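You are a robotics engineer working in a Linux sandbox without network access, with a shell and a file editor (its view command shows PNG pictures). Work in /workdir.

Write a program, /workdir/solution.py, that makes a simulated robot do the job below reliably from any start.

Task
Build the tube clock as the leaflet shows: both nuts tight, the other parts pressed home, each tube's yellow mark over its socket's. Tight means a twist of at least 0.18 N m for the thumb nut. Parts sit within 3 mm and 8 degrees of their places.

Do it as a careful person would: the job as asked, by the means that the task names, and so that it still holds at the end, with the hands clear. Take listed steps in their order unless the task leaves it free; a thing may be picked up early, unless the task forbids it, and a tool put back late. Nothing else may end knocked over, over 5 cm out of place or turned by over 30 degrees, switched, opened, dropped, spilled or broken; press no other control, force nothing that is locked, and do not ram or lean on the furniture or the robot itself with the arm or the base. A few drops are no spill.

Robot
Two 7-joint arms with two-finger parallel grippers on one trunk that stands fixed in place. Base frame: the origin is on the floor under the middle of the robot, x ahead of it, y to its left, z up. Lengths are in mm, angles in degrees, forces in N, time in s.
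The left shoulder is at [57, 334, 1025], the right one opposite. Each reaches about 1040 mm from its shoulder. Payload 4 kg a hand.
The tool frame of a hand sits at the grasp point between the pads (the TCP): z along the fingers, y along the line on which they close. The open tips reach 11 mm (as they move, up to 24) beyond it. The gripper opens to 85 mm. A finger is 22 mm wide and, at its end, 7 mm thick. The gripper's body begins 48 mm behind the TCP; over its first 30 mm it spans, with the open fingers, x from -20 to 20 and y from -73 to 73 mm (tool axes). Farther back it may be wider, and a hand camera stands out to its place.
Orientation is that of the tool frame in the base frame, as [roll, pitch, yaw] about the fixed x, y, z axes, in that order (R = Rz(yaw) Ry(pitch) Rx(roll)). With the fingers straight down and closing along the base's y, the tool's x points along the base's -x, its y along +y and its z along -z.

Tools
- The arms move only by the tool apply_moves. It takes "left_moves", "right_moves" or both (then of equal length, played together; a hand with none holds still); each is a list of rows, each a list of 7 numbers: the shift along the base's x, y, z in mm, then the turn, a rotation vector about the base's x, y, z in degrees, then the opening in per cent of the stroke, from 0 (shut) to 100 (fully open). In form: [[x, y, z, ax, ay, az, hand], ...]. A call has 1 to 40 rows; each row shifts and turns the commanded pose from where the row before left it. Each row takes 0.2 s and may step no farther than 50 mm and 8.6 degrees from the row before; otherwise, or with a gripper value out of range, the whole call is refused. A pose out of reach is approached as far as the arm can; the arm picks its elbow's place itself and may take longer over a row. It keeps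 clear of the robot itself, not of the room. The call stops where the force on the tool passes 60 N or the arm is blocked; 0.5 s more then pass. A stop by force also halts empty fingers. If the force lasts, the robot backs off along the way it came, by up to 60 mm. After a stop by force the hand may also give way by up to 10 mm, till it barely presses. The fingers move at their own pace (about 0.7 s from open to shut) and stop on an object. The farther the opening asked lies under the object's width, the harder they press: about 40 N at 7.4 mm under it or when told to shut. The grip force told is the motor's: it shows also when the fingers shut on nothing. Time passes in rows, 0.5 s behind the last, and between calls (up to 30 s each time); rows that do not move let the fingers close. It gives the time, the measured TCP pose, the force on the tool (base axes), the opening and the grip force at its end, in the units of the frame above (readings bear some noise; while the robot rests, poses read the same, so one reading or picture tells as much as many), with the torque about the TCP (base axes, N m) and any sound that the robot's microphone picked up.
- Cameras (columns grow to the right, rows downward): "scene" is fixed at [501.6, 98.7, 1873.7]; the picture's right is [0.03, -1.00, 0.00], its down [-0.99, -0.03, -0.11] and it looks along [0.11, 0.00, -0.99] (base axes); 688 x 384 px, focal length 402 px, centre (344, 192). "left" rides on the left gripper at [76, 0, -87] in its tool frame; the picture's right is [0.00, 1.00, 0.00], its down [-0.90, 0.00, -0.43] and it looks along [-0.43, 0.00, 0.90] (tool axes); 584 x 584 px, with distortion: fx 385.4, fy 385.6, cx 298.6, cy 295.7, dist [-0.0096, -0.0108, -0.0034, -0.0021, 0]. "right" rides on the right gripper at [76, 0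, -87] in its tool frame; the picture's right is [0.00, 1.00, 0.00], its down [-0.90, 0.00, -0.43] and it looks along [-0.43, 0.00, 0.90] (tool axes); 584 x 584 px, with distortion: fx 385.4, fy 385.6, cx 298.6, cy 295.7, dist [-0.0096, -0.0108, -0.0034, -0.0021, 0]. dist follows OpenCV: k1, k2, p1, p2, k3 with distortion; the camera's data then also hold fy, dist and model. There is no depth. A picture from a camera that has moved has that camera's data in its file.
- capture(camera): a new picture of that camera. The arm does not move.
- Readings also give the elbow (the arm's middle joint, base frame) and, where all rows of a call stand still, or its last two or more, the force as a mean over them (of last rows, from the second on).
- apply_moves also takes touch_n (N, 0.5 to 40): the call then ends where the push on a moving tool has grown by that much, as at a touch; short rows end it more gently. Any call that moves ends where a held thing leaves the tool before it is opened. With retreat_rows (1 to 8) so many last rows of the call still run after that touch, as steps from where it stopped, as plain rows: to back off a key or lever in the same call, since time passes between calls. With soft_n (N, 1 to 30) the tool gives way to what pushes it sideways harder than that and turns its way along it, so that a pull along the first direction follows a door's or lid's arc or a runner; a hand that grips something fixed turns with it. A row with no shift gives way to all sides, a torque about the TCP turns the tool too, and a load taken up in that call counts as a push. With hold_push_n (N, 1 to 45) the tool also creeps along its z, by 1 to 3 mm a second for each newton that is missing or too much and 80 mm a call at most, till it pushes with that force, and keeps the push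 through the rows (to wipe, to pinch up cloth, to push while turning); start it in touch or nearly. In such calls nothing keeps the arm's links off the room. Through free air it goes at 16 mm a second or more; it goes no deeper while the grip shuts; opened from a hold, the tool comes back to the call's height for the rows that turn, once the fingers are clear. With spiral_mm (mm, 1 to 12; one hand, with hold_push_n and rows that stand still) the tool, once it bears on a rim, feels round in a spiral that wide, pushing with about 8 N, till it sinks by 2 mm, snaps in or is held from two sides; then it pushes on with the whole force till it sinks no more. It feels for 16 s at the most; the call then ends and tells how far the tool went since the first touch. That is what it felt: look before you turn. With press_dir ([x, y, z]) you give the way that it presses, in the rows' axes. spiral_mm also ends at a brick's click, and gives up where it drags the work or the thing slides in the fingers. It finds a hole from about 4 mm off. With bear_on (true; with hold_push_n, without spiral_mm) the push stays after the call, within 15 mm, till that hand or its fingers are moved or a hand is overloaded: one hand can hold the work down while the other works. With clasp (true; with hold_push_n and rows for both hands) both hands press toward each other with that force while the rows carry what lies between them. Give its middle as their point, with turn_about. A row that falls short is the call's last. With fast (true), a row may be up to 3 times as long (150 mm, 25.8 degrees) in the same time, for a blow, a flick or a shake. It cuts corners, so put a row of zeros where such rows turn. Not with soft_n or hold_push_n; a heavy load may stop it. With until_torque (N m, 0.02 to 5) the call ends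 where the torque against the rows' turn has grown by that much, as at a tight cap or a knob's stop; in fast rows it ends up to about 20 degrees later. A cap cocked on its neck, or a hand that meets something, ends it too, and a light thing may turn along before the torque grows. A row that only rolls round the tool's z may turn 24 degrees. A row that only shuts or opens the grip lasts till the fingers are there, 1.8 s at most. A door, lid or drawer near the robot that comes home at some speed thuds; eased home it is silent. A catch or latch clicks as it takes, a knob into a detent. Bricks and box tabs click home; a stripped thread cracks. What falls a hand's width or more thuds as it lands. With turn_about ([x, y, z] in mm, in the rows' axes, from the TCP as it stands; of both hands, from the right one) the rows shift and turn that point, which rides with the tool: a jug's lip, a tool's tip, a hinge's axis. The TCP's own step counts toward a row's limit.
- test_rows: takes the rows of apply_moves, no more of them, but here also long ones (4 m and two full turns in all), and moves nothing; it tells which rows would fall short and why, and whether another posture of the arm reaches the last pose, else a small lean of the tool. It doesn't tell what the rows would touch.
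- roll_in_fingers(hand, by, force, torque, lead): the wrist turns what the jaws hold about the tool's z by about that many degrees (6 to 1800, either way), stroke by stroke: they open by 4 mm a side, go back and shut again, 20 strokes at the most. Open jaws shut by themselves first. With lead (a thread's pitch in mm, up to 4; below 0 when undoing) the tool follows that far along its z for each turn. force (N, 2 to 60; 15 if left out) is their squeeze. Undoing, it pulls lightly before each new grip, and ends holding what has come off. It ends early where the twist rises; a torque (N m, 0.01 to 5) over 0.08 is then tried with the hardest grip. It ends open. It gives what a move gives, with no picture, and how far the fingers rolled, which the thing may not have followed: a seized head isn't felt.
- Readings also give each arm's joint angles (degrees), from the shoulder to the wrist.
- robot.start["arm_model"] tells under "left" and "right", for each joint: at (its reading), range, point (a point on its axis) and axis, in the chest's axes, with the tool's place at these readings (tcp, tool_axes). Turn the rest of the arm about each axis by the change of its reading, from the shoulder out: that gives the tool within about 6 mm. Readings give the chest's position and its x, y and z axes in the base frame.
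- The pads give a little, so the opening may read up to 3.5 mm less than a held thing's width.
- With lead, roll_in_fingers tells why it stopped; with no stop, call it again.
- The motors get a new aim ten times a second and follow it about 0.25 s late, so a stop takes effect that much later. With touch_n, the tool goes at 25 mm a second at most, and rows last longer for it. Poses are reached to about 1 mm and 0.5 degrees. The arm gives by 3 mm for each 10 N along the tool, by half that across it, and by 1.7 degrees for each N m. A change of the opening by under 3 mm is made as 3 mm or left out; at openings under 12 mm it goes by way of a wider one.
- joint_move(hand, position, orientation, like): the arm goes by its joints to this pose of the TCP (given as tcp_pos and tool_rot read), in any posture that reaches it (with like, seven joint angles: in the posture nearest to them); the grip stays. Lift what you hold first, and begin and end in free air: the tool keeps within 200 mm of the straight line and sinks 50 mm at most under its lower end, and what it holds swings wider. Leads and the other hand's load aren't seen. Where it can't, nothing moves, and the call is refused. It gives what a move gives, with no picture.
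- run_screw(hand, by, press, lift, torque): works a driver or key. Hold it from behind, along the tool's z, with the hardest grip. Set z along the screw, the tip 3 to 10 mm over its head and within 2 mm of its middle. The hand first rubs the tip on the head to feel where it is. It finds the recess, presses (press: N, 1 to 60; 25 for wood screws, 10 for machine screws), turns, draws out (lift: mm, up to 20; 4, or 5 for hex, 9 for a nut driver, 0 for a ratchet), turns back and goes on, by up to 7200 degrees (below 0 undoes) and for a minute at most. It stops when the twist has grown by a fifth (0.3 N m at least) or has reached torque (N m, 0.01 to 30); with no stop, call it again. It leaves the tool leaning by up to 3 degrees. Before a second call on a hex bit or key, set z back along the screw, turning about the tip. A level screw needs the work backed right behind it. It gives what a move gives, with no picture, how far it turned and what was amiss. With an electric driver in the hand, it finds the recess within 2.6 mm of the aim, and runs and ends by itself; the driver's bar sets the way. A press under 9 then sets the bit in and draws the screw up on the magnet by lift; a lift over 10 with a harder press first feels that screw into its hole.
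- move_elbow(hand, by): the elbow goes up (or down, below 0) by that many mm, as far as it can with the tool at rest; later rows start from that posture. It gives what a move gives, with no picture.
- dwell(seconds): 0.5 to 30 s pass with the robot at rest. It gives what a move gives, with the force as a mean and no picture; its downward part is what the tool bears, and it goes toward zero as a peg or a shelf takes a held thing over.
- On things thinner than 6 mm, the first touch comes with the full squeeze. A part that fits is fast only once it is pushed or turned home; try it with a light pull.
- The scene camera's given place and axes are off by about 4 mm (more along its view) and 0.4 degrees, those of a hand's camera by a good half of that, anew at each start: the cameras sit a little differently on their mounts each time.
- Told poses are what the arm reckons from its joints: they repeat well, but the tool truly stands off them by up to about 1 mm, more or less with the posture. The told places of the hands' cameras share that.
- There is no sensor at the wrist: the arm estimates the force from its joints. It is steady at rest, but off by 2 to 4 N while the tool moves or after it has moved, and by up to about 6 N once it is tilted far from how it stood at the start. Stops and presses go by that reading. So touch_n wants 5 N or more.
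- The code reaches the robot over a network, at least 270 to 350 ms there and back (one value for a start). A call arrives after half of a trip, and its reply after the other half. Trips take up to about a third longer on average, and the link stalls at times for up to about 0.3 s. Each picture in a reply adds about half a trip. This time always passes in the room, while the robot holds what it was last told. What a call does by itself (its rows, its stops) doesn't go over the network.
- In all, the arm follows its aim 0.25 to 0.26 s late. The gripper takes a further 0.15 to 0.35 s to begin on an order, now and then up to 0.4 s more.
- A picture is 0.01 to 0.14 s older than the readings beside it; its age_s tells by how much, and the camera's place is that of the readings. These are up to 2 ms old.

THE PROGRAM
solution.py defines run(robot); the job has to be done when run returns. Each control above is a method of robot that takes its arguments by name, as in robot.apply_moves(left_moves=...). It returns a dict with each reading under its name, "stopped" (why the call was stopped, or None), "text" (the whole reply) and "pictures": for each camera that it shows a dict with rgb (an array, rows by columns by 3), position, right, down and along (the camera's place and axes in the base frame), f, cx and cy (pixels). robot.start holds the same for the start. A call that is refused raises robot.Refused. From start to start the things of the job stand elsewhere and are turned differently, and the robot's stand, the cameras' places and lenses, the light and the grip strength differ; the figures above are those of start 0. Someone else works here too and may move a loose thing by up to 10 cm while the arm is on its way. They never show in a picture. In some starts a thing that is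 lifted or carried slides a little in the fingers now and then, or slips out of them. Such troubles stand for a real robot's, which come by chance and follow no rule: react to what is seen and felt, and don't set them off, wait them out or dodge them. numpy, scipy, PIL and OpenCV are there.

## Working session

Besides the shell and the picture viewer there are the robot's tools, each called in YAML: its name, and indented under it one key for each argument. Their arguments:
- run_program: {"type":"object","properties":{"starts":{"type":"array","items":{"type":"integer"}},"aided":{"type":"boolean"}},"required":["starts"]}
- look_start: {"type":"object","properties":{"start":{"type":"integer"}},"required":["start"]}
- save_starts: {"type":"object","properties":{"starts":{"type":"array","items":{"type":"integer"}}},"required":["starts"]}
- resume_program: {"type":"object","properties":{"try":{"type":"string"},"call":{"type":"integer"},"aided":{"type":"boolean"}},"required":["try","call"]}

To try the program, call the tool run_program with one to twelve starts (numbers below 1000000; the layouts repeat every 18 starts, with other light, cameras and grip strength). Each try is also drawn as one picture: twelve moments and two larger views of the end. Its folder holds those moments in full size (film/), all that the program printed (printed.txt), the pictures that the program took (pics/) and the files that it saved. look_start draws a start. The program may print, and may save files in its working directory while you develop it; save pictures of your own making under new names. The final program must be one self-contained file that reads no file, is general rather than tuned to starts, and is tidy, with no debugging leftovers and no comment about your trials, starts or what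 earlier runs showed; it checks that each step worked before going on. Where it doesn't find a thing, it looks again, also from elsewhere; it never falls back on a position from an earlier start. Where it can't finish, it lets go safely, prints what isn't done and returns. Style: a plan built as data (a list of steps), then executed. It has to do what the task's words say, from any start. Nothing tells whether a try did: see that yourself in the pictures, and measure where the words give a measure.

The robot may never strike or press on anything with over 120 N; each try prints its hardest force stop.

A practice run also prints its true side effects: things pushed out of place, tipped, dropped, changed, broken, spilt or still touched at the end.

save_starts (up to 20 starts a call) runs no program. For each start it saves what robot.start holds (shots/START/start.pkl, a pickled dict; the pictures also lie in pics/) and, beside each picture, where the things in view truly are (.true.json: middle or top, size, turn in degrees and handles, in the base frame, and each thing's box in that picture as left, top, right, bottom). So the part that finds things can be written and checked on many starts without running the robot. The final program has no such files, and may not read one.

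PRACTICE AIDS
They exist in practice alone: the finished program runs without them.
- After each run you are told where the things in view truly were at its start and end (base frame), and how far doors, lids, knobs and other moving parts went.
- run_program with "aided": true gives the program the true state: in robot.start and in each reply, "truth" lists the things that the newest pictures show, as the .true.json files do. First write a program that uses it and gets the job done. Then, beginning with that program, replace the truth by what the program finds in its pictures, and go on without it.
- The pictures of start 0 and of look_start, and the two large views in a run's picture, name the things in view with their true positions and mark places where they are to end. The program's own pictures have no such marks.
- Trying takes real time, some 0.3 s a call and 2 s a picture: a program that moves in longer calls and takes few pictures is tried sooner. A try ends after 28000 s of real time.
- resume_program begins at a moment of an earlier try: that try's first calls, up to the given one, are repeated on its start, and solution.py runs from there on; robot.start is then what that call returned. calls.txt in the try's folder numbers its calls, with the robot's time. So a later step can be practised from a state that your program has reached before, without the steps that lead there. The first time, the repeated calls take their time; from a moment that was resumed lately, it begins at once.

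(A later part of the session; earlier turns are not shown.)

```bash
cd /workdir; cat dev/src/h_plan.py
```

```text
# ---------------------------------------------------------------- room for the hand

GAPE, RELEASE, GAPE_PRICES = 16.0, 7.0, {16.0: 0.0, 10.0: 0.4, 6.0: 1.4}


def hand_boxes(width):
    """The middles and half sizes of boxes that enclose the hand at this opening; the first six are the fingers."""
    tip, y = tip_depth(width), width / 2
    one_side = np.array([[(-11, y, tip - 38), (11, y + 7, tip)], [(-6.5, y + 7, tip - 42), (6.5, y + 13.3, tip - 6.5)],
                         [(-14, y + 1, tip - 58), (14, y + 15, tip - 39)], [(-14, y + 15, tip - 58), (14, y + 34, tip - 44)],
                         [(-20, 5, -90), (20, 58 + 0.19 * width, tip - 57)]])
    rest = [[(-20, -20, -100), (20, 20, -47)], [(-38, -42, -150), (38, 42, -97)], [(36, -14, -124), (99, 14, -84)],
            [(-58, -17, -125), (-30, 17, -86)], [(0, -48, -184), (84, 48, -132)], [(-46, -46, -350), (46, 46, -150)]]
    boxes = np.vstack([np.stack([one_side, one_side * (1, -1, 1)], 1).reshape(-1, 2, 3), rest])
    return boxes.mean(1), np.abs(boxes[:, 1] - boxes[:, 0]) / 2


def skin(middle, half, spacing):
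    """Points all over a box."""
    points = lattice(*(np.linspace(-1, 1, int(np.ceil(2 * h / spacing)) + 1) for h in half))
    return middle + half * points[np.abs(points).max(1) == 1]


@functools.lru_cache(None)
def hand_points(width):
    """Points on the fingers, and on the rest of the hand."""
    boxes = list(zip(*hand_boxes(width)))
    return np.vstack([skin(*b, 4.5) for b in boxes[:4]] + [skin(*b, 7) for b in boxes[4:6]]), \
        np.vstack([skin(*b, 15 if b[0][2] > -130 else 25) for b in boxes[6:]])


def hand_hull(width):
    """The boxes that enclose the hand, as a shape."""
    return Shape([box(*zip(middle - half, middle + half), "black", False) for middle, half in zip(*hand_boxes(width))])


def hands_apart(first, first_width, seconds, second_width):
    """The least gap between a hand at one pose and a hand at each of several others."""
    (a, half_a), (b, half_b) = hand_boxes(first_width), hand_boxes(second_width)
    relative = inv(first) @ seconds
    R, p = relative[:, :3, :3], relative[:, :3, 3]
    b_in_a, a_in_b = R @ b.T + p[..., None], R.transpose(0, 2, 1) @ (a.T - p[..., None])
    wide_b, wide_a = np.abs(R) @ half_b.T, np.abs(R).transpose(0, 2, 1) @ half_a.T
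    gaps = np.full((len(seconds), len(a), len(b)), -np.inf)
    for k in range(3):
        np.maximum(gaps, np.abs(b_in_a[:, k, None] - a[:, k, None]) - wide_b[:, k, None] - half_a[:, k, None], out=gaps)
        np.maximum(gaps, np.abs(a_in_b[:, k, :, None] - b[:, k]) - wide_a[:, k, :, None] - half_b[:, k], out=gaps)
    gaps[:, 6:] -= 4
    gaps[:, :, 6:] -= 4
    return gaps.reshape(len(seconds), -1).min(1)


class Room:
    """The free space over the bench, from the heights of the known things and the likely heights of the rest."""

    def __init__(self, known, clutter):
        self.maps, self.widened = {"known": known, "all": np.maximum(known, clutter)}, {}

    def headroom(self, poses, points, margin, which="all"):
        """For each pose, how far its points stay above all that lies within the margin of them."""
        if (margin, which) not in self.widened:
            disc = np.hypot(*np.mgrid[-15:16, -15:16]) * CELL <= margin
            self.widened[margin, which] = cv2.dilate(self.maps[which].astype(np.float32), disc.astype(np.uint8))
        onto_map = np.diag([1 / CELL, 1 / CELL, 1, 1]) @ shift(*-BENCH[:, 0]) @ poses
        points = np.c_[points, np.ones(len(points))].T.astype(np.float32)
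        row, column, z = onto_map[:, :3].transpose(1, 0, 2).astype(np.float32) @ points
        return (z - cv2.remap(self.widened[margin, which], column, row, cv2.INTER_NEAREST, borderValue=0)).min(1)

    def crowding(self, poses, shut, opened):
        """What speaks against a hand that opens and shuts at these poses: 0 with ample room, inf if it would hit."""
        (fingers, body), tips = hand_points(round(min(opened, STROKE))), hand_points(round(shut))[0]
        fingers = np.vstack([fingers, tips[tips[:, 2] > 5]])
        cost = np.zeros(len(poses))
        for which, points, margin, height, price in (
                ("known", fingers, 0, -1, np.inf), ("known", body, 3, 2, np.inf),
                ("known", fingers, 2, 0.8, 1), ("known", body, 7, 4, 3),
                ("all", fingers, 2, 0.8, 8), ("all", body, 7, 4, 5), ("all", fingers, 4.5, 0.8, 0.8),
                ("all", fingers, 9, 0.8, 0.3), ("all", body, 16, 12, 0.6)):
            left = np.flatnonzero(np.isfinite(cost))
            if len(left):
                cost[left[self.headroom(poses[left], points, margin, which) < height]] += price
        return cost


# ---------------------------------------------------------------- ways to hold a part

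ROUND, STANDING = ("nut", "knob", "lamp"), (*MODULES, "nut", "knob")
ALL_ROUND = range(0, 360, 15)
LEANS, FINE_LEANS = (*ALL_ROUND, -22.5, -7.5, 7.5, 22.5), (*ALL_ROUND, *(a + b for a in (0, 180) for b in (-26, -20, -7.5, 7.5, 20, 26)))


def grips(kind):
    """Where pads can hold a kind: turns about its z, width, half length and z span of the faces, aims and bites."""
    if kind in MODULES:
        _, length, width, _ = MODULES[kind]
        return [(turns, 2 * across, along, (0, 10), [5, 8], np.arange(-2.5, 8))
                for turns, across, along in (((0, 180), width, length), ((90, 270), length, width))]
    return {"plate": [((0, 180), 48, 30, (0, 4), [2], (1.5, 4, 6, 8, 10))],
            "nut": [(ALL_ROUND, NUT_WIDTH, 0, (5, 15), [10], (0, 2, 4, 6, 7.5))],
            "knob": [(ALL_ROUND, 21, 0, (0, 15.5), [8], (-1.5, -0.7, 0.5, 2.5, 4, 5.5, 8))],
            "lamp": [(ALL_ROUND, 11.2, 0, (8, 50), [24, 32, 40], (3.5, 10))],
            "tube": [(ALL_ROUND, 20.2, 0, (8, 19), [9, 13.5, 18], (3.5, 6, 8)),
                     (ALL_ROUND, 18, 0, (19, 59), [34, 41, 48], (3.5, 6, 8, 12)),
                     ((0, 180), 6, 5, (1, 8), [-5, -7], (3, 6)), ((90, 270), 11, 3, (1, 8), [-5, -7], (3, 6))]}[kind]


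def grip_flaw(kind, tool, width, half, span):
    """What speaks against a hold whose pads close along the part's y: little of the faces held, or off centre."""
    def on_pad(xs, zs):
        faces = lattice(xs, [0], zs)
        x, _, z = put(inv(tool), faces).T
        return faces, np.minimum(11 - np.abs(x), 18.75 - np.abs(z - tip_depth(width) + 18.75))
    on_peg = kind == "tube" and span[0] < 8
    if kind == "tube" and width < 20 and on_pad((-10, 0, 10) if on_peg else [0], np.arange(8, 19.1))[1].max() > -1.9:
        return np.inf
    faces, inside = on_pad(np.arange(-half, half + 0.1), np.arange(span[0] + 0.5, span[1]))
    held = np.clip(inside / (2 if half else 5), 0, 1)
    height = span[1] - span[0]
    enough = held.sum() / (height * min(20 if kind == "plate" else 15, 2 * half) if half else min(0.75 * height, 18))
    if enough < 0.3:
        return np.inf
    return 3 * max(1 - enough, 0) + 0.12 * abs(held @ faces[:, 0] / held.sum()) + 1.5 * on_peg


class Holds:
    """The ways to hold a kind of part: the tool's poses in its frame, with the widths and what speaks against them."""

    def __init__(self, kind):
        hull, table = Solid(SHAPES[kind].corners, "", False), []
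        for turns, width, half, span, aims, bites in grips(kind):
            fingers, body = hand_points(round(width))
            behind = np.vstack([fingers[fingers[:, 2] < tip_depth(width) - 40], body])
            for lean, aim, bite in itertools.product(FINE_LEANS if kind in MODULES else LEANS, aims, bites):
                tool = shift(z=aim) @ turn("y", 180 + lean) @ shift(z=bite - tip_depth(width))
                flaw = grip_flaw(kind, tool, width, half, span)
                if np.isfinite(flaw) and hull.distance(put(tool, behind)).min() > 2:
                    table += [(turn("z", spin) @ tool, width, flaw, len(table)) for spin in turns]
        for bite, roll in itertools.product((4, 6), (-90, 90)) if kind == "tube" else ():
            end_to_end = shift(z=35) @ turn("y", 90) @ turn("z", roll) @ shift(z=bite - tip_depth(70))
            table += [(turn("z", spin) @ end_to_end, 70, 3.0, len(table)) for spin in ALL_ROUND]
        self.tools, self.widths, self.flaws, self.families = map(np.array, zip(*table))


HOLDS = functools.lru_cache(None)(Holds)


def downward(yaw=0.0, lean=0.0):
    """The tool pointing down, with its camera towards the yaw and its fingers leaning that way."""
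    return turn("z", yaw) @ turn("y", -lean) @ frame(np.diag([1.0, -1, -1]))


def tilt(poses):
    """How far the tool is from pointing straight down, in degrees."""
    return np.degrees(np.arccos(np.clip(-poses[..., 2, 2], -1, 1)))


def reach_cost(arm, room, poses, widths, gape, steepest):
    """What speaks against working at these poses with the fingers that much wider than the widths."""
    cost = np.where(tilt(poses) > steepest, np.inf, arm.strain(poses) + (tilt(poses) / 35) ** 2)
    for width in np.unique(widths):
        some = np.flatnonzero(np.isfinite(cost) & (widths == width))
        cost[some] += room.crowding(poses[some], width, width + gape)
    return cost


def levelled(kind, T):
    """The pose of a round part, turned a little about its axis so that one of its holds closes level."""
    if kind not in (*ROUND, "tube") or abs(T[2, 2]) > 0.995:
        return T
    return T @ turn("z", (np.degrees(np.arctan2(T[2, 1], T[2, 0])) + 7.5) % 15 - 7.5)


def best(costs, count):
    order = np.argsort(costs)[:count]
    return order[np.isfinite(costs[order])]


def resting(kind):
    """The attitudes in which a part stays put on the mat, or rocks upright, each with its lowest point at z = 0."""
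    on_side = [turn("x", 90) @ turn("z", roll) for roll in range(45, 316, 15)]
    on_end = [np.eye(4), turn("x", 180), *(turn("x", 25) @ turn("z", spin) for spin in ALL_ROUND)]
    ways = {"plate": [np.eye(4)], "nut": on_end, "knob": on_end, "lamp": on_side,
            "tube": on_side}.get(kind) or [turn("x", roll) for roll in (0, 90, 180, 270)]
    return np.array([shift(z=-put(way, SHAPES[kind].corners)[:, 2].min()) @ way for way in ways])


def laying(ways, tools, widths, least):
    """For each hold and each resting attitude, what speaks against laying the part down that way."""
    ups = ways[:, 2, :3] @ tools[:, :3, :3]
    clear = tools[:, :3, 3] @ ways[:, 2, :3].T + ways[:, 2, 3]
    for width in np.unique(widths):
        middles, halves = map(np.vstack, zip(hand_boxes(width), hand_boxes(min(width + GAPE, STROKE))))
        some = widths == width
        clear[some] += (ups[some] @ middles.T - np.abs(ups[some]) @ halves.T).min(-1)
    slant = np.degrees(np.arccos(np.clip(-ups[..., 2], -1, 1)))
    return np.where((clear > least) & (slant < 53), (slant / 45) ** 2, np.inf)


def anyhow(arm):
    """An attitude in which to lay the held part down: one that it rests in, or else the one with the least fall."""
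    ways = resting(arm.part.kind)
    costs = laying(ways, inv(arm.grasp)[None], np.array([arm.held]), -1.0)[0]
    if np.isfinite(costs).any():
        return ways[costs.argmin()]
    points = np.vstack([arm.part.shape.corners, put(inv(arm.grasp), np.vstack(hand_points(round(arm.held))))])
    ways = [downward(0, lean) @ frame(arm.grasp[:3, :3]) for lean in range(-50, 51, 10)]
    ways = [shift(z=-put(way, points)[:, 2].min()) @ way for way in ways]
    return min(ways, key=lambda way: middle(arm.part.kind, way)[2])


Pick = collections.namedtuple("Pick", "cost arm hold tool gape")


class Route:
    """The cheapest way for a part to its seat: straight there, from hand to hand, or laid down and taken anew."""

    HAND_OVER, SET_DOWN, DETOUR = 4.0, 4.5, 13.0

    def __init__(self, arms, kind, goal, room, laid=0):
        self.arms, self.kind, self.goal, self.room, self.holds = arms, kind, goal, room, HOLDS(kind)
        holds, seats, self.ways = self.holds, {}, resting(kind)
        for arm in arms:
            costs = self.seating(arm, goal @ holds.tools, holds.widths)
            if kind in ROUND:
                costs = np.array(ndimage.minimum(costs, holds.families, holds.families))
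            seats[arm] = costs + holds.flaws ** 2
        lying = laying(self.ways, holds.tools, holds.widths, 0.8)
        self.anew = np.full(len(self.ways), np.inf if kind == "plate" else self.DETOUR * (1 + laid))
        self.upright = {arm: (lying[:, 0] + holds.flaws + seats[arm]).min() for arm in arms}
        if kind in STANDING:
            standing = self.ways[:, 2, 2] > 0.9
            self.anew[standing] = self.SET_DOWN * (1 + laid) + min(self.upright.values()) + 20 * (1 - self.ways[standing, 2, 2])
        self.onward = {arm: holds.flaws + np.minimum(seats[arm], (lying + self.anew).min(1)) for arm in arms}

    def seating(self, arm, poses, widths):
        cost = reach_cost(arm, self.room, poses, widths, RELEASE, 4 if self.kind == "nut" else 48)
        cost += arm.strain(shift(z=25) @ poses) / 4
        if self.kind == "tube":
            eyes = unit((poses[:, :3, :3] @ MOUNT[:3, 3] + poses[:, :3, 3] - self.goal[:3, 3]) @ self.goal[:3, :2])
            cost += np.clip(eyes[:, 1] + 0.55, 0, 0.7) + 3 * (widths > 19)
        return cost

    def seat_now(self, arm, tool, width):
        """The cost of seating the part from this hold, and its turn about its own z in the seat."""
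        spins = np.array([turn("z", spin) for spin in (range(0, 360, 10) if self.kind in ROUND else [0])])
        costs = self.seating(arm, self.goal @ spins @ tool, np.full(len(spins), width))
        return costs.min(), spins[costs.argmin()]

    def passing(self, tool, width, some, least=1.5):
        """What speaks against passing the part from this hold to each of some holds of the table."""
        tools, widths = self.holds.tools[some], self.holds.widths[some]
        facing = -tools[:, :3, 2] @ tool[:3, 2]
        apart = np.where((facing > -0.35) & (widths < 60), 99.0, 0.0)
        for other in np.unique(widths):
            for gape in (0, GAPE):
                left = np.flatnonzero((widths == other) & (apart > least))
                if len(left):
                    gaps = hands_apart(tool, min(width + gape, STROKE), tools[left], other + gape)
                    apart[left] = np.minimum(apart[left], gaps)
        cost = self.HAND_OVER + 0.3 * np.clip(8 - apart, 0, None) + 4 * np.clip(-facing, 0, None)
        return np.where(apart > least, cost, np.inf)

    def hand_over(self, arm, tool, width, twice=False, limit=np.inf):
        """The cost from here on if the other hand takes the part, and the hold in which it does."""
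        holds, onward = self.holds, self.onward[arm.partner]
        useful = np.where(onward < min(limit - self.HAND_OVER, self.DETOUR), onward, np.inf)
        some = np.flatnonzero(holds.flaws < 0.6)[::11] if twice else best(useful, 400 if self.kind == "tube" else 1500)
        costs = self.passing(tool, width, some) + (holds.flaws[some] if twice else onward[some])
        if twice:
            some, costs = some[best(costs, 50)], costs[best(costs, 50)]
            for n, k in enumerate(some):
                costs[n] += self.hand_over(arm.partner, holds.tools[k], holds.widths[k], limit=limit - costs[n])[0]
                limit = min(limit, costs[n])
        return (costs.min(), some[costs.argmin()]) if len(some) else (np.inf, None)

    def next_move(self, arm, tool, width, flaw):
        """What to do with a part in this hold, and the detail of it."""
        seating, spin = self.seat_now(arm, tool, width)
        lying = laying(self.ways, tool[None], np.array([width]), -1.0)[0] + self.anew
        moves = [(seating + flaw ** 2, "seat", spin), (lying.min(), "lay down", self.ways[lying.argmin()])]
        for twice in (False, True):
            cost, hold = self.hand_over(arm, tool, width, twice, min(move[0] for move in moves))
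            moves.append((cost, "pass", hold))
        cost, move, detail = min(moves, key=lambda move: move[0])
        return (move, detail) if np.isfinite(cost) else ("lay down", anyhow(arm))

    def pick(self, T, room, favoured=None):
        """The best way to take the part from the pose T. A favoured tool pose is kept if it can be."""
        holds, poses, found = self.holds, levelled(self.kind, T) @ self.holds.tools, (np.inf, None, None)
        extra = 6 * np.abs(poses[:, 2, 1]) * (self.kind in (*ROUND, "tube"))
        if favoured is not None:
            extra += 0.5 * np.linalg.norm(poses[:, :3, :3] - favoured[:3, :3], axis=(1, 2))
        gapes = {arm: np.array([reach_cost(arm, room, poses, holds.widths, gape, 62) + price
                                for gape, price in GAPE_PRICES.items()]) for arm in self.arms}
        costs = {arm: gapes[arm].min(0) + extra for arm in self.arms}
        for arm in self.arms:
            k = (costs[arm] + self.onward[arm]).argmin()
            found = min(found, (costs[arm][k] + self.onward[arm][k], arm, k), key=lambda way: way[0])
        for twice, count in ((False, 90), (True, 4)):
            for arm in self.arms:
                order = best(costs[arm] + holds.flaws, len(poses))
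                if self.kind in ROUND:
                    order = order[np.sort(np.unique(holds.families[order], return_index=True)[1])]
                for k in order[:count]:
                    cost = costs[arm][k] + holds.flaws[k]
                    if cost + self.HAND_OVER * (1 + twice) < found[0]:
                        cost += self.hand_over(arm, holds.tools[k], holds.widths[k], twice, found[0] - cost)[0]
                        found = min(found, (cost, arm, k), key=lambda way: way[0])
        cost, arm, k = found
        return Pick(cost, arm, k, poses[k], list(GAPE_PRICES)[gapes[arm][:, k].argmin()]) if arm else Pick(*found, None, 0)


def meeting(giver, kind, tools, widths, room):
    """Where the part is to be as it passes between these two holds: low down, and easy for both arms."""
    across = unit(tools[0][:3, 2] - tools[1][:3, 2])
    square = frame(axes_zy((0, -giver.side, 0), UP) @ axes_zy(across, (0.37, 0.53, 0.76)).T) @ shift(*-SHAPES[kind].centre)
    slants, places = lattice((-25, 0, 25), (-20, 0, 20), ALL_ROUND), lattice((570, 640), (-150, -50, 50), (870, 910, 960, 1020))
    turns = np.array([turn("z", a) @ turn("x", b) @ turn("y", c) @ square for a, b, c in slants])
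    poses = (np.array([shift(*place) for place in places])[:, None] @ turns).reshape(-1, 4, 4)
    cost = np.add.outer(places[:, 2] / 150, np.abs(slants[:, :2]).sum(1) / 150).ravel()
    for arm, tool in zip((giver, giver.partner), tools):
        cost += arm.strain(poses @ tool, 2) + arm.strain(poses @ tool @ shift(z=-60), 2)
        cost += np.abs(arm.posture(poses @ tool)[0][:, 6] - arm.joints[6]) / 900
    for k in best(cost, 2000):
        if all(room.headroom((poses[k] @ tool @ shift(z=back))[None], np.vstack(hand_points(round(min(width + GAPE, STROKE)))), 24)[0] > 20
               for tool, width in zip(tools, widths) for back in (0, -60)):
            return poses[k]
    raise Trouble("the hands can't meet")


def vantages(arm, kind, T, tools, width, base, room):
    """Poses, best first, from which a free hand sees a part at T while the other hand works at the poses 'tools'."""
    sights = lattice((190, 225, 260, 300, 360, 430), (18, 30, 44), ALL_ROUND)
    cameras = np.array([shift(*put(T, (0, 0, 15))) @ turn("z", yaw) @ turn("y", 90 + dip) @ shift(z=-far) for far, dip, yaw in sights])
    poses = (cameras[:, None] @ np.array([turn("z", roll) @ inv(MOUNT) for roll in range(0, 360, 30)])).reshape(-1, 4, 4)
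    wrists = poses[:, :3, 3] - WRIST_TO_TCP * poses[:, :3, 2]
    aside = arm.side * (wrists[:, 1] - put(tools[0], (0, 0, -WRIST_TO_TCP))[1])
    cost = arm.strain(poses, 2) + np.abs(arm.posture(poses)[0][:, 6] - arm.joints[6]) / 400 + (tilt(poses) / 90) ** 2
    cost[(wrists[:, 0] < 230) | (aside < 130) | (tilt(poses) > 75)] = np.inf
    left = np.flatnonzero(np.isfinite(cost))
    if not len(left):
        return []
    apart = np.min([hands_apart(tool, width + RELEASE, poses[left], STROKE) for tool in tools], 0)
    cost[left[(apart < 24) | (room.headroom(poses[left], np.vstack(hand_points(STROKE)), 22) < 15)]] = np.inf
    poses, cost = poses.reshape(len(sights), -1, 4, 4), cost.reshape(len(sights), -1)
    rolls, own = cost.argmin(1), unit(T[:3, 3] - (tools[0] @ MOUNT)[:3, 3])
    cost = cost.min(1) + sights[:, 0] / 200 + 1.5 * np.abs(cameras[:, :3, 2] @ own)
    cost += 6 * np.clip(0.85 - cameras[:, :3, 2] @ T[:3, 1], 0, 0.6) * (kind == "tube")
    some, screens = best(cost, 40), [(hand_hull(width), tools[0]), base]
    for k in some:
        eye = cameras[k, :3, 3]
        for shape, weight in ((SHAPES[kind], 3), (MARK, 3 * (kind == "tube"))):
            points = put(T, shape.outline(put(inv(T), eye), 2.0)[0])
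            cost[k] += weight * hidden(points, eye, screens).mean()
    return [poses[k, rolls[k]] for k in some[np.argsort(cost[some])]]


def shove(route, T, room, bench):
    """A push by the shut fingers that frees a hemmed-in part: the arm, and the tool's poses at its start and end."""
    shape, runs, pushes = SHAPES[route.kind], np.arange(0, 150, 10), []
    body, centre = put(T, shape.corners), put(T, shape.centre)
    core = shape.centre + 0.7 * (shape.corners - shape.centre)
    for yaw in range(0, 360, 5):
        way, across = turn("z", yaw)[:3, :2].T
        if route.kind in ("tube", "lamp") and abs(way @ T[:3, 2]) < 0.9:
            continue
        moves = np.array([shift(*run * way) for run in runs])
        level = bench.ground[bench.cells(centre + (runs[:, None] + 10) * way)] == bench.ground[bench.cells(centre)]
        free = np.cumprod(level & (room.headroom(shift(*12 * way) @ moves @ T, core, 0) > 0)) > 0
        rear = body[body @ way < (body @ way).min() + 4].mean(0)
        behind = (*(rear - 20 * way)[:2], body[:, 2].min() + 3 + tip_depth(0))
        for arm, aside, roll in itertools.product(route.arms, range(-8, 9, 2), (-90, 90)):
            start = shift(*behind + aside * across) @ downward(yaw + roll)
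            costs = np.maximum.accumulate(reach_cost(arm, room, moves @ start, 0 * runs, 0, 10)) + abs(aside) / 5
            pushes += [(costs[k] + runs[k] / 50, arm, start, runs[k] * way) for k in range(3, len(runs), 2) if free[k]]
    found, tried = (np.inf, None), []
    for cost, arm, start, move in sorted(pushes, key=lambda push: push[0]):
        if cost < min(found[0] - 5, 12) and len(tried) < 14 and all(np.linalg.norm(move - other) > 15 for other in tried):
            tried.append(move)
            cost += route.pick(shift(*move - 12 * unit(move)) @ T, room).cost
            found = min(found, (cost, arm, start, shift(*move) @ start), key=lambda push: push[0])
    if np.isinf(found[0]):
        raise Trouble(f"the {route.kind} lies where the fingers can't get at it")
    return found[1:]
```

```bash
cd /workdir; cat dev/lib.py dev/exp.py dev/brief.sh dev/show.py; ls runs/029_start4 | head -20
```

```text
import glob,pickle,sys,os,json,time
for _f in sorted(glob.glob('/workdir/dev/src/*.py')): exec(compile(open(_f).read(),_f,'exec'))
np.set_printoptions(suppress=True,precision=2,linewidth=170)
SHAPES['base']=BASE; LOOKS['base']=Looks(BASE)
def loadviews(R):
    cams=pickle.load(open(R+'/cams.pk','rb')); V={}
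    for n,T in cams.items():
        v=View(pickle.load(open(f'{R}/{n}.pkl','rb'))['pic'],T)
        v.free[340:,:180]=0; v.free[340:,410:]=0; v.free[530:]=0
        V[n]=v
    return V
def ortho(v,T,xr,yr,z,s=5,grid=10):
    X,Y=np.meshgrid(np.arange(xr[0],xr[1],1/s),np.arange(yr[1],yr[0],-1/s))
    im=cv2.remap(v.rgb,v.pixel(put(T,np.dstack([X,Y,X*0+z]))).astype(np.float32),None,cv2.INTER_CUBIC)[:,:,::-1].copy()
    im=(255*(im/255.)**0.7).astype(np.uint8)
    for x in range(int(np.ceil(xr[0]/grid))*grid,xr[1],grid):
        for y in range(int(np.ceil(yr[0]/grid))*grid,yr[1],grid):
            cv2.drawMarker(im,(int((x-xr[0])*s),int((yr[1]-y)*s)),(255,0,255),0,5)
        cv2.putText(im,str(x),(int((x-xr[0])*s)-8,12),0,0.4,(0,255,255))
    for y in range(int(np.ceil(yr[0]/grid))*grid,yr[1],grid): cv2.putText(im,str(y),(0,int((yr[1]-y)*s)+4),0,0.4,(0,255,255))
    return im
def overlay(v,items,s=3,pad=12,box=None,gamma=0.7,sp=0.8,size=None):
    P=[]
    for sh,T in items:
        p,_=sh.outline(put(inv(T),v.eye),sp); P.append(v.pixel(put(T,p)))
    P=np.vstack(P)
    if box is None:
        lo=np.clip(P.min(0)-pad,0,560).astype(int); hi=np.clip(P.max(0)+pad,24,584).astype(int)
        if size: 
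            c=(lo+hi)//2; h=max(hi-lo)//2; lo=c-h; hi=c+h; s=size/(2*h)
    else: lo,hi=np.array(box[:2]),np.array(box[2:])
    M=np.array([[s,0,-lo[0]*s],[0,s,-lo[1]*s]],float)
    im=cv2.warpAffine(v.rgb,M,tuple(np.rint((hi-lo)*s).astype(int)),flags=cv2.INTER_CUBIC)[:,:,::-1]
    im=(255*(im/255.)**gamma).astype(np.uint8)
    for q in (P-lo)*s: 
        x,y=int(round(q[0])),int(round(q[1]))
        if 0<=x<im.shape[1] and 0<=y<im.shape[0]: im[y,x]=(255,0,255)
    return im[::-1,::-1].copy()
def tile(ims,cols,name='/workdir/pics/a.png'):
    H=max(i.shape[0] for i in ims);W=max(i.shape[1] for i in ims);n=(len(ims)+cols-1)//cols
    M=np.zeros((n*H,min(cols,len(ims))*W,3),np.uint8)
    for k,i in enumerate(ims): M[k//cols*H:k//cols*H+i.shape[0],k%cols*W:k%cols*W+i.shape[1]]=i
    cv2.imwrite(name,M)
from scipy.spatial import cKDTree
def anchor(sh,pts):
    """each outline point as a mix of two corners"""
    a,b=sh.edges[:,0],sh.edges[:,1]; d=b-a; L=(d*d).sum(1)
    t=np.clip(np.einsum('nek,ek->ne',pts[:,None]-a,d)/L,0,1)
    e=np.linalg.norm(a+t[...,None]*d-pts[:,None],axis=2).argmin(1)
    # corner indices within the owning solid
    own=np.concatenate([[k]*len(s.edges) for k,s in enumerate(sh.solids)]).astype(int); off=np.r_[0,np.cumsum([len(s.points) for s in sh.solids])]
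    ia=np.array([off[own[k]]+np.linalg.norm(sh.solids[own[k]].points-a[k],axis=1).argmin() for k in e],int)
    ib=np.array([off[own[k]]+np.linalg.norm(sh.solids[own[k]].points-b[k],axis=1).argmin() for k in e],int)
    return ia,ib,t[np.arange(len(pts)),e][:,None]
def paramfit(build,par,free,obs,poses,pose_sig,view_sig=(.3,.3,.3,.05,.05,.05),reaches=(6,4,3,2,2,2),sp=1.5,verbose=True):
    """obs: list of (view, pose index). poses: list of 4x4. pose_sig: 6 sigmas (step prior)"""
    par=dict(par); poses=list(poses); nf=len(free); dv=np.zeros((len(obs),6)); T0=[v.T.copy() for v,_ in obs]; P0=list(poses)
    for reach in reaches:
        sh=build(par); D=[(build({**par,k:par[k]+0.01}).corners-sh.corners)/0.01 for k in free]
        N=nf+6*len(poses)+6*len(obs); H=np.zeros((N,N)); g=np.zeros(N); rs=[]
        for n,(v,pi) in enumerate(obs):
            T=poses[pi]; p,al=sh.outline(put(inv(T),v.eye),sp)
            W,uv,nr,w=edge_matches(v,put(T,p),al@T[:3,:3].T,reach)
            if len(W)<5: continue
            ia,ib,t=anchor(sh,put(inv(T),W)); u0=v.pixel(W)
            G=np.stack([((v.pixel(W+0.01*e)-u0)*nr).sum(1)/0.01 for e in np.eye(3)],1)
            r=((uv-u0)*nr).sum(1); w=w/(1+(r/(0.25*reach))**2)**2/0.5**2/4; rs.append(r[w>0.1])
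            J=np.zeros((len(W),N))
            for k,d in enumerate(D): J[:,k]=(G*((d[ia]*(1-t)+d[ib]*t)@T[:3,:3].T)).sum(1)
            o=nf+6*pi; J[:,o:o+3]=G; J[:,o+3:o+6]=np.radians(np.cross(W-T[:3,3],G))
            o=nf+6*len(poses)+6*n; J[:,o:o+3]=-G; J[:,o+3:o+6]=-np.radians(np.cross(W-v.eye,G))
            H+=J.T@(J*w[:,None]); g+=J.T@(w*r)
        sig=np.r_[np.full(nf,2.),np.tile(pose_sig,len(poses)),np.tile(view_sig,len(obs))]
        x0=np.r_[np.zeros(nf),np.concatenate([gap(a,b) for a,b in zip(P0,poses)]),dv.ravel()]
        C=np.linalg.inv(H+np.diag(sig**-2.)); x=C@(g-x0/sig**2)
        for k,name in enumerate(free): par[name]+=x[k]
        poses=[nudged(T,x[nf+6*i:nf+6*i+6]) for i,T in enumerate(poses)]
        dv+=x[nf+6*len(poses):].reshape(-1,6)
        for (v,_),T,d in zip(obs,T0,dv): v.T=nudged(T,d)
    if verbose:
        print('med',np.median(np.abs(np.concatenate(rs))).round(3),' '.join('%s=%.2f(%.2f)'%(k,par[k],np.sqrt(C[i,i])) for i,k in enumerate(free)))
        for a,b in zip(P0,poses): print('  pose moved',gap(a,b))
    return par,poses
def loadrun(R):
    V={}
    for pre in 'LR':
        fs=sorted(glob.glob(f'{R}/{pre}[0-9]*.pkl')); pics=[pickle.load(open(f,'rb'))['pic'] for f in fs]
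        if not fs: continue
        X,met=find_mount(pics,85.1); print(pre,gap(MOUNT,X),round(met,2))
        for f,p in zip(fs,pics):
            v=View(p); v.T=v.told@inv(MOUNT)@X; v.free[340:,:190]=0; v.free[340:,410:]=0; v.free[530:]=0; V[f[-7:-4]]=v
    return V
class Stub:
    def __init__(s,start): s.start=start
def survey_run(n):
    R=glob.glob(f'/workdir/runs/0[01][019]_start{n}')[0]
    rb=Stub(pickle.load(open(R+'/start.pkl','rb'))); arms={h:Arm(rb,h) for h in ('left','right')}
    P=[pickle.load(open(f,'rb')) for f in sorted(glob.glob(R+'/c*.pkl'))]
    S,C=[],[]
    for h,a in arms.items():
        ps=[p for p in P if p['hand']==h]; k=8 if h=='left' else 6
        f=f'{R}/mount_{h}.npy'
        if not os.path.exists(f): np.save(f,find_mount([p['pic'] for p in ps[:k]],85.1))
        a.mount=np.load(f); recast(a,[p['pic'] for p in ps[:k]])
        for i,p in enumerate(ps): (S if i<k else C).append((a,p))
    return arms,S,C,pickle.load(open(R+'/truth.pk','rb'))
def crop(v,c,half=22,size=220,gamma=.7,items=()):
    uv=v.pixel(np.array(c,float)); h=half*v.K[0,0]/np.linalg.norm(np.array(c)-v.eye); s=size/(2*h); lo=uv-h
    im=cv2.warpAffine(v.rgb,np.array([[s,0,-lo[0]*s],[0,s,-lo[1]*s]]),(size,size),flags=cv2.INTER_CUBIC)[:,:,::-1]
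    im=(255*(im/255.)**gamma).astype(np.uint8)
    for sh,T in items:
        p,_=sh.outline(put(inv(T),v.eye),1.0)
        for q in np.rint((v.pixel(put(T,p))-lo)*s).astype(int):
            if 0<=q[0]<size and 0<=q[1]<size: im[q[1],q[0]]=(255,0,255)
    return im
def load_world(n):
    d,base,cl,loose=pickle.load(open(f'/tmp/world{n}.pk','rb')); w=World(); w.bench=Bench.__new__(Bench); w.bench.misled=[]; w.bench.__dict__.update(d); w.bench.mat=Solid(d['mat'],'mat')
    w.base,w.clutter,w.loose=Thing('base',base),cl,[Thing(*t) for t in loose]; return w
def run_views(R,ns=None,state=None):
    """views of a run, with the mounts of its state file"""
    R=glob.glob('/workdir/runs/'+R+('' if R[-1]=='/' else '*'))[0]; st=pickle.load(open(state or sorted(glob.glob(R+'/s[0-9]*.pk'))[0],'rb')); arms={}
    for d in st['arms']:
        a=Arm.__new__(Arm); a.__dict__.update(d); arms[a.name]=a
        if 'cast' not in d: recast(a,[p['pic'] for p in (pickle.load(open(f,'rb')) for f in sorted(glob.glob(R+'/c[0-9]*.pkl'))[:14]) if p['hand']==a.name])
    V={}
    for n in ns or [int(f[-7:-4]) for f in sorted(glob.glob(R+'/c[0-9]*.pkl'))]:
        p=pickle.load(open(R+'/c%03d.pkl'%n,'rb')); a=arms[p['hand']]; a.width=p['w']; V[n]=a.view(p['pic']); V[n].truth=p['truth']; V[n].hand=p['hand']; V[n].width=p['w']
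    return V
def notes(R):
    out=[]; R=glob.glob('/workdir/runs/'+R)[0]
    with open(R+'/notes.pk','rb') as f:
        while True:
            try: out.append(pickle.load(f))
            except EOFError: return out
def label(im,t): cv2.putText(im,str(t),(3,13),0,0.45,(0,255,255)); return im
def recast(a,pics):
    a.cast=np.ones(3); a.width=85.1
    a.cast=np.median([colour_gain(a.view(p).bench,np.ones(3),((0.7,0.17,0.2),(0.5,0.1,0.12),(0.35,0.08,0.1))) for p in pics],0)
def restore(st,robot=None):
    job=Job.__new__(Job); job.arms=[]; w=job.world=World(); w.__dict__.update(st['world'])
    for d in st['arms']:
        a=Arm(Stub(st['start']),d['name']); a.__dict__.update({k:v for k,v in d.items() if k not in('limits','berth')}); a.robot=robot; a.part=a.part and Thing(*a.part); job.arms.append(a)
    job.arms[0].partner,job.arms[1].partner=job.arms[::-1]
    w.bench=Bench.__new__(Bench); w.bench.misled=[]; w.bench.__dict__.update(st['bench']); w.bench.mat=Solid(st['bench']['mat'],'mat')
    w.bumps=[(Shape([Solid(p,'black') for p in ps]),T) for ps,T in st.get('bumps',[])]
    w.loose=[Thing(*t) for t in st['loose']]; w.seated={s:st['seated'][s.name] for s in PLAN if s.name in st['seated']}; w.base=Thing('base',st.get('base',w.base)); w.rebuild()
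    job.fast={s for s in PLAN if s.name in st.get('fast',st['seated'])}
    return job
def job_of(R,n): return restore(pickle.load(open(glob.glob('/workdir/runs/'+R)[0]+'/s%03d.pk'%n,'rb')))
exec(open('/workdir/dev/lib.py').read())
import traceback,builtins,shutil
LOG=open('log.txt','a')
def log(*a): builtins.print(*a,file=LOG,flush=True)
class Abort(Exception): pass
CAP=dict(t=None,n=0,secs=2400,troubles=3)
def print(*a):
    log('  #',*a)
    if ': ' in str(a[0]):
        CAP['n']+=1
        if CAP['n']>CAP['troubles']: CAP['n']=0; raise Abort('troubles')
def down(yaw=0,tilt=0): return downward(yaw,tilt)
class Spy:
    """logs every call"""
    def __init__(s,robot,n=0): s.robot=robot; s.start=robot.start; s.Refused=robot.Refused; s.n=n; s.truth=robot.start.get('truth'); s.last=robot.start; s.mute=False
    def __getattr__(s,name):
        def f(**k):
            if CAP['t'] and time.time()-CAP['t']>CAP['secs']: CAP['t']=None; raise Abort('time')
            s.n+=1
            try: r=getattr(s.robot,name)(**k)
            except s.Refused as e: log(s.n,name,'REFUSED',e); s.n-=1; raise
            if name=='capture':
                s.truth=r.get('truth'); h=k['camera']; s.shot=s.n
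                pickle.dump({'pic':r['pictures'][h],'hand':h,'truth':s.truth,'w':s.last.get(h+'_width')},open('c%03d.pkl'%s.n,'wb')); return r
            if name=='test_rows': log(s.n,'test',r['text'][:300]); return r
            s.last=r; h=k.get('hand') or ('left' if 'left_moves' in k else 'right')
            o={a:b for a,b in k.items() if not a.endswith('_moves') and a not in('hand','like','orientation','position')}
            log(s.n,name[:5],h[0],*(['%s=%s'%(a,np.round(b,2).tolist()) for a,b in o.items()]),r[h+'_tcp_pos'],'F',r[h+'_contact_force'],*(['M',r[h+'_torque']] if o else []),'w',r[h+'_width'],round(r[h+'_gripper_force']),'J',np.round(r[h+'_joint angles']).astype(int).tolist()[2:],'t',round(r['t']))
            for l in r['text'].split('\n'):
                if l and not l.startswith(('left_','right_','t:','chest','right joints','left joints')): log('    >',l.replace("; the commanded pose now lies on the row's line, as far along as the tool got",'').replace('the force on the tool changed by as much as was asked','TOUCH')[:260])
            return r
        return f
def save(name,v,items,**k):
    try: cv2.imwrite(name+'.png',overlay(v,items,**k))
    except Exception as e: log('nosave',e)
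def wrap(cls,name):
    def deco(g):
        f=getattr(cls,name); setattr(cls,name,lambda self,*a,**k: g(f,self,*a,**k))
    return deco
SPY=[None]
def note(*a):
    with open('notes.pk','ab') as f: pickle.dump((SPY[0].shot,*a),f)
def truth_of(kind,T):
    c=middle(kind,T); ts=[t for t in SPY[0].truth or [] if kind in t['name']]
    if not ts: return ''
    t=min(ts,key=lambda t:np.linalg.norm(t['centre']-c)); return 'err %s tilt %s/%.0f'%((c-t['centre']).round(1),t['tilt'],angle(T[:3,2],UP))+(' yaw %s/%.0f'%(t.get('yaw'),heading(T)) if kind in('tube',*MODULES) else '')
@wrap(Arm,'look')
def _(f,arm):
    v=f(arm); v.n=SPY[0].shot; return v
@wrap(Job,'see_grasp')
def _(f,job,arm,*views):
    g=arm.grasp; t=time.time(); r=f(job,arm,*views); T=views[0].tool@arm.grasp; note('grasp',arm.part.kind,g,arm.grasp,[(v.n,v.T) for v in views])
    log('  grasp',[v.n for v in views],gap(g,arm.grasp).round(1),np.round(r,2),truth_of(arm.part.kind,T),'%.0fs'%(time.time()-t))
    for v in views: save('o%03dg'%v.n,v,[(arm.part.shape,T)],size=380,pad=30)
    return r
@wrap(Job,'views_of_seat')
def _(f,job,arm,step,T,watched):
    vs=f(job,arm,step,T,watched); note('seat',step.name,T,job.world.base.pose,[(v.n,v.T) for v in vs])
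    if watched: log('  watch',*([vs[1].n,gap(vs[1].tool@arm.partner.mount,vs[1].T).round(1)] if len(vs)>1 else ['LOST']))
    return vs
@wrap(Job,'post_watch')
def _(f,job,arm,step,T,tools):
    r=f(job,arm,step,T,tools); e=(arm.partner.pose@MOUNT)[:3,3]-T[:3,3]; log('  post',r,'az %.0f dip %.0f far %.0f'%(np.degrees(np.arctan2(-e[1],-e[0])),90-angle(e,UP),np.linalg.norm(e))); return r
@wrap(Job,'see_base')
def _(f,job,arm,view,*a,**k):
    g=job.world.base.pose; r=f(job,arm,view,*a,**k); B=job.world.base.pose
    log('  base',SPY[0].shot,gap(g,B)[[0,1,2,5]].round(1),np.round(r,2),B[:3,3].round(1),[t['centre'][:2] for t in SPY[0].truth or [] if 'base' in t['name']]); note('base',B); save('o%03db'%SPY[0].shot,view,[(SHAPES['base'],B)],box=(0,0,584,584),s=1.2); return r
@wrap(World,'locate')
def _(f,w,thing,views,radius):
    g=thing.pose; t=time.time(); T,s=f(w,thing,views,radius); note('locate',thing.kind,g,T,s,radius,len(views))
    log('  locate',SPY[0].shot,thing.kind,radius,gap(g,T).round(1),round(s,2),truth_of(thing.kind,T),'%.0fs'%(time.time()-t)); save('o%03dl'%SPY[0].shot,views[-1],[(thing.shape,T)],size=380,pad=30); return T,s
@wrap(Route,'pick')
def _(f,r,*a,**k):
    t=time.time(); p=f(r,*a,**k); log('  pick',round(p.cost,1),*([p.arm.name,'tilt %.0f'%tilt(p.tool),'w',r.holds.widths[p.hold],'gape',p.gape,'flaw %.1f'%r.holds.flaws[p.hold]] if p.arm else []),'%.0fs'%(time.time()-t)); return p
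@wrap(Route,'next_move')
def _(f,r,*a,**k):
    m=f(r,*a,**k); log('  move',m[0]); return m
def dump(job,tag):
    w=job.world
    if not w.base: return
    st=dict(arms=[{k:(v if k!='part' else v and (v.kind,v.pose)) for k,v in a.__dict__.items() if k not in('robot','partner')} for a in job.arms],
            world={k:v for k,v in w.__dict__.items() if k not in('bench','loose','seated','base','bumps')},bumps=[([s.points for s in sh.solids],T) for sh,T in w.bumps],base=w.base.pose,bench=w.bench.__dict__|{'mat':w.bench.mat.points},
            loose=[(t.kind,t.pose,t.sureness) for t in w.loose],seated={s.name:v for s,v in w.seated.items()},fast=[s.name for s in job.fast],n=SPY[0].n,t=SPY[0].last['t'],start=SPY[0].start)
    pickle.dump(st,open('s%03d.pk'%SPY[0].n,'wb')); log('== state',SPY[0].n,tag,'real %.0f'%(time.time()-T0))
    d='/workdir/states'; os.makedirs(d,exist_ok=True); shutil.copy('s%03d.pk'%SPY[0].n,d+'/%s.pk'%key(SPY[0].last))
@wrap(Job,'survey')
def _(f,job):
    f(job); dump(job,'survey'); log('  stock',*['%s%s%.2f'%(t.kind[:2],middle(t.kind,t.pose)[:2].astype(int),t.sureness) for t in job.world.loose])
def key(r): return '%.1f_%.0f_%.0f'%(r['t'],r['left_tcp_pos'][0]*10,r['right_tcp_pos'][0]*10)
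def begin(robot):
    if robot.start['t']==0:
        SPY[0]=Spy(robot); pickle.dump(robot.start,open('start.pkl','wb')); return Job(SPY[0])
    me=np.array(key(robot.start).split('_'),float); f=min(glob.glob('/workdir/states/*.pk'),key=lambda f:(np.abs(np.array(os.path.basename(f)[:-3].split('_'),float)-me)@(1,.3,.3),-os.path.getmtime(f))); log('resume',f,me)
    st=pickle.load(open(f,'rb')); SPY[0]=Spy(robot,st['n']); return restore(st,SPY[0])
T0=time.time()
def drive(robot,plan=None):
    job=begin(robot); bad=[]
    for step in plan or PLAN:
        if step in job.fast: continue
        dump(job,step.name); CAP.update(t=time.time(),n=0)
        try: job.carry_out(step)
        except Exception as e:
            log(traceback.format_exc()); bad.append(step.name+' '+repr(e)[:70]); CAP['t']=None
            try: job.finish()
            except Exception as e: log(traceback.format_exc()); bad.append('FINISH '+repr(e)[:70]); break
            if len(bad)>2 or not job.world.base or step.kind=='plate': break
    CAP['t']=None
    try: job.finish()
    except Exception as e: log(traceback.format_exc()); bad.append('FINISH '+repr(e)[:70])
    log('== end',bad,'real %.0f'%(time.time()-T0)); builtins.print(bad or 'ALL','real %.0f'%(time.time()-T0))
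# brief.sh RUN [from-pattern] [to-pattern]: log without plain moves
awk -v a="${2:-== state}" -v b="${3:-ZZZZ}" '$0~a{on=1} on&&$0~b{exit} on' runs/$1*/log.txt | grep -v -E '^[0-9]+ apply [lr] \[' | cut -c1-${W:-190}
import sys,glob,cv2,numpy as np,pickle,os
# show.py RUN cols size names...   (names: 031l, 040g, c045 ...)
R=(glob.glob('/workdir/runs/'+sys.argv[1]) or glob.glob('/workdir/runs/'+sys.argv[1]+'*'))[0]; cols=int(sys.argv[2]); S=int(sys.argv[3]); ims=[]
for n in sys.argv[4:]:
    for f in sorted(glob.glob(f'{R}/{n}.pkl' if n[0]=='c' else f'{R}/o{n}.png')):
        im=pickle.load(open(f,'rb'))['pic']['rgb'][:,:,::-1] if n[0]=='c' else cv2.imread(f)[::-1,::-1]
        im=cv2.resize(im,(S,S),interpolation=cv2.INTER_AREA if im.shape[0]>S else cv2.INTER_CUBIC); cv2.putText(im,os.path.basename(f)[:-4],(3,14),0,0.5,(0,255,255)); ims.append(im)
M=np.zeros((-(-len(ims)//cols)*S,min(cols,len(ims))*S,3),np.uint8)
for k,i in enumerate(ims): M[k//cols*S:k//cols*S+S,k%cols*S:k%cols*S+S]=i
cv2.imwrite('/workdir/pics/a.png',M)
c004.pkl
c006.pkl
c008.pkl
c010.pkl
c012.pkl
c014.pkl
c017.pkl
c019.pkl
c021.pkl
c023.pkl
c025.pkl
c027.pkl
c029.pkl
c031.pkl
c033.pkl
c035.pkl
c040.pkl
c043.pkl
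c044.pkl
c046.pkl
```

```bash
cd /workdir; awk '/== state.*thumb nut 2/{on=1} /== state.*knob 1/{exit} on' runs/029_start4/log.txt | cut -c1-260 | head -70
```

```text
== state 187 thumb nut 2 real 1805
  pick 14.3 left tilt 42 w 25.6 gape 6.0 flaw 1.4 0s
188 apply l [525.9, 41.5, 905.3] F [-1.7, -0.8, 0.8] w 71.2 0 J [-17, 25, 0, 118, 142] t 598
    > left hand out of reach, approached as far as the arm can: row 11 (row 11: joint 6 at its end (1 is at the shoulder); short by 8.0 mm and 4.0 degrees)
189 apply l [522.9, 43.2, 918.2] F [-2.2, -1.5, 1.8] w 71.2 0 J [-20, 26, 2, 118, 141] t 599
    > left hand out of reach, approached as far as the arm can: row 1 (row 1: joint 6 at its end (1 is at the shoulder); short by 17.0 mm and 0.0 degrees)
190 joint l [419.5, 479.9, 1060.0] F [-0.3, -2.3, 0.6] w 71.2 0 J [-73, 90, 25, 83, -3] t 607
191 apply l [499.9, 54.6, 906.2] F [-2.8, -0.8, 0.3] w 71.2 0 J [-28, 31, 6, 118, 136] t 613
    > left hand out of reach, approached as far as the arm can: row 23 (row 23: joint 6 at its end (1 is at the shoulder); short by 8.0 mm and 3.0 degrees)
192 apply l [498.5, 55.1, 912.7] F [-2.5, -1.8, 0.3] w 71.2 0 J [-23, 32, 2, 118, 138] t 614
    > left hand out of reach, approached as far as the arm can: row 1 (row 1: joint 6 at its end (1 is at the shoulder); short by 25.0 mm and 0.0 degrees)
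193 joint l [420.1, 480.2, 1059.7] F [-0.7, -1.7, 0.8] w 71.2 0 J [-73, 89, 25, 83, -3] t 622
  # thumb nut 2: the left arm can't get there
194 apply l [419.8, 480.5, 1069.9] F [-1.6, -1.3, -1.0] w 71.2 0 J [-73, 88, 24, 85, -2] t 623
195 apply r [420.3, -480.0, 1068.7] F [-1.9, 0.3, -0.1] w 85.2 0 J [24, 90, -5, 79, 28] t 625
  pick 14.3 left tilt 42 w 25.6 gape 6.0 flaw 1.4 0s
196 apply l [499.9, 49.6, 906.9] F [-1.6, -1.1, 0.1] w 71.2 0 J [-27, 30, 5, 117, 137] t 631
    > left hand out of reach, approached as far as the arm can: row 23 (row 23: joint 6 at its end (1 is at the shoulder); short by 6.0 mm and 2.0 degrees)
197 apply l [500.5, 50.4, 915.3] F [-1.0, -1.8, -0.6] w 71.2 0 J [-28, 30, 5, 118, 137] t 632
    > left hand out of reach, approached as far as the arm can: row 1 (row 1: joint 6 at its end (1 is at the shoulder); short by 22.0 mm and 1.0 degrees)
198 joint l [419.5, 480.1, 1060.1] F [-0.1, 0.3, 0.1] w 71.2 0 J [-72, 90, 25, 83, -3] t 640
199 apply l [498.5, 52.6, 905.9] F [-1.9, -0.8, 1.6] w 71.2 0 J [-22, 31, 1, 117, 138] t 647
    > left hand out of reach, approached as far as the arm can: row 23 (row 23: joint 6 at its end (1 is at the shoulder); short by 8.0 mm and 3.0 degrees)
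200 apply l [498.2, 52.7, 912.3] F [-2.1, -1.5, 0.5] w 71.2 0 J [-25, 32, 3, 117, 137] t 648
    > left hand out of reach, approached as far as the arm can: row 1 (row 1: joint 6 at its end (1 is at the shoulder); short by 24.0 mm and 0.0 degrees)
201 joint l [420.0, 480.2, 1060.1] F [-1.5, -0.6, -0.3] w 71.2 0 J [-73, 90, 25, 83, -3] t 656
  # thumb nut 2: the left arm can't get there
202 apply l [420.1, 479.5, 1070.0] F [-2.7, 0.7, -1.5] w 71.2 0 J [-73, 88, 24, 84, -2] t 657
203 apply r [419.1, -480.2, 1078.6] F [-1.8, -0.1, -0.6] w 85.2 0 J [24, 89, -5, 81, 28] t 658
204 apply r [419.4, -480.3, 1058.7] F [-2.1, 0.0, 0.2] w 85.2 0 J [24, 92, -5, 78, 28] t 659
  pick 14.3 left tilt 42 w 25.6 gape 6.0 flaw 1.4 0s
205 apply l [499.3, 51.2, 906.5] F [-1.3, -2.2, 2.1] w 71.2 0 J [-22, 31, 1, 118, 139] t 665
    > left hand out of reach, approached as far as the arm can: row 23 (row 23: joint 6 at its end (1 is at the shoulder); short by 7.0 mm and 2.0 degrees)
206 apply l [498.2, 51.5, 912.4] F [-1.6, -2.3, 1.2] w 71.2 0 J [-22, 31, 1, 118, 139] t 666
    > left hand out of reach, approached as far as the arm can: row 1 (row 1: joint 6 at its end (1 is at the shoulder); short by 25.0 mm and 0.0 degrees)
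207 joint l [419.7, 480.5, 1059.8] F [-1.6, -2.4, 0.3] w 71.2 0 J [-73, 90, 25, 83, -3] t 674
208 apply l [499.1, 52.2, 906.2] F [-3.2, -0.8, 0.4] w 71.2 0 J [-30, 31, 7, 117, 136] t 680
    > left hand out of reach, approached as far as the arm can: row 23 (row 23: joint 6 at its end (1 is at the shoulder); short by 8.0 mm and 3.0 degrees)
209 apply l [498.8, 51.9, 914.4] F [-2.5, -1.6, 0.7] w 71.2 0 J [-26, 32, 4, 117, 137] t 681
    > left hand out of reach, approached as far as the arm can: row 1 (row 1: joint 6 at its end (1 is at the shoulder); short by 23.0 mm and 1.0 degrees)
210 joint l [420.1, 479.6, 1060.4] F [-1.8, -0.7, -0.9] w 71.2 0 J [-73, 90, 25, 83, -3] t 689
  # thumb nut 2: the left arm can't get there
211 apply l [420.0, 479.8, 1070.2] F [-2.6, -0.9, -2.2] w 71.2 0 J [-73, 88, 24, 84, -2] t 690
212 apply r [419.2, -480.3, 1068.8] F [-1.0, -0.1, -1.0] w 85.2 0 J [24, 90, -5, 79, 28] t 691
  pick 14.3 left tilt 42 w 25.6 gape 6.0 flaw 1.4 0s
213 apply l [500.3, 51.9, 906.6] F [-2.9, -1.4, 1.1] w 71.2 0 J [-27, 31, 5, 118, 138] t 698
    > left hand out of reach, approached as far as the arm can: row 23 (row 23: joint 6 at its end (1 is at the shoulder); short by 6.0 mm and 2.0 degrees)
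214 apply l [499.8, 53.2, 913.0] F [-1.8, -1.6, 0.3] w 71.2 0 J [-24, 31, 2, 117, 139] t 699
    > left hand out of reach, approached as far as the arm can: row 1 (row 1: joint 6 at its end (1 is at the shoulder); short by 25.0 mm and 0.0 degrees)
215 joint l [419.8, 479.7, 1059.4] F [-1.0, -1.8, 1.4] w 71.2 0 J [-73, 90, 25, 83, -3] t 707
216 apply l [499.2, 53.5, 908.0] F [-2.4, -1.1, 1.0] w 71.2 0 J [-21, 31, 1, 118, 139] t 713
    > left hand out of reach, approached as far as the arm can: row 23 (row 23: joint 6 at its end (1 is at the shoulder); short by 7.0 mm and 2.0 degrees)
217 apply l [498.7, 53.6, 914.1] F [-2.3, -1.8, 0.7] w 71.2 0 J [-25, 32, 3, 117, 138] t 714
    > left hand out of reach, approached as far as the arm can: row 1 (row 1: joint 6 at its end (1 is at the shoulder); short by 24.0 mm and 0.0 degrees)
218 joint l [420.4, 480.0, 1059.9] F [-0.8, -1.6, -0.2] w 71.2 0 J [-73, 90, 25, 83, -3] t 722
  # thumb nut 2: the left arm can't get there
Traceback (most recent call last):
  File "/workdir/dev/src/j_job.py", line 544, in carry_out
    return self.install(step)
           ~~~~~~~~~~~~^^^^^^
  File "/workdir/dev/src/j_job.py", line 505, in install
    arm, spin = self.bring(step)
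                ~~~~~~~~~~^^^^^^
  File "/workdir/dev/src/j_job.py", line 488, in bring
    arm = next((arm for arm in self.arms if arm.part), None) or self.fetch(route)
                                                                ~~~~~~~~~~^^^^^^^
  File "/workdir/dev/src/j_job.py", line 178, in fetch
    self.travel(arm, self.clear_over(arm, aside @ shift(z=HOVER) @ pick.tool))
    ~~~~~~~~~~~^^^^^^^^^^^^^^^^^^^^^^^^^^^^^^^^^^^^^^^^^^^^^^^^^^^^^^^^^^^^^^^
  File "/workdir/dev/src/j_job.py", line 53, in travel
```

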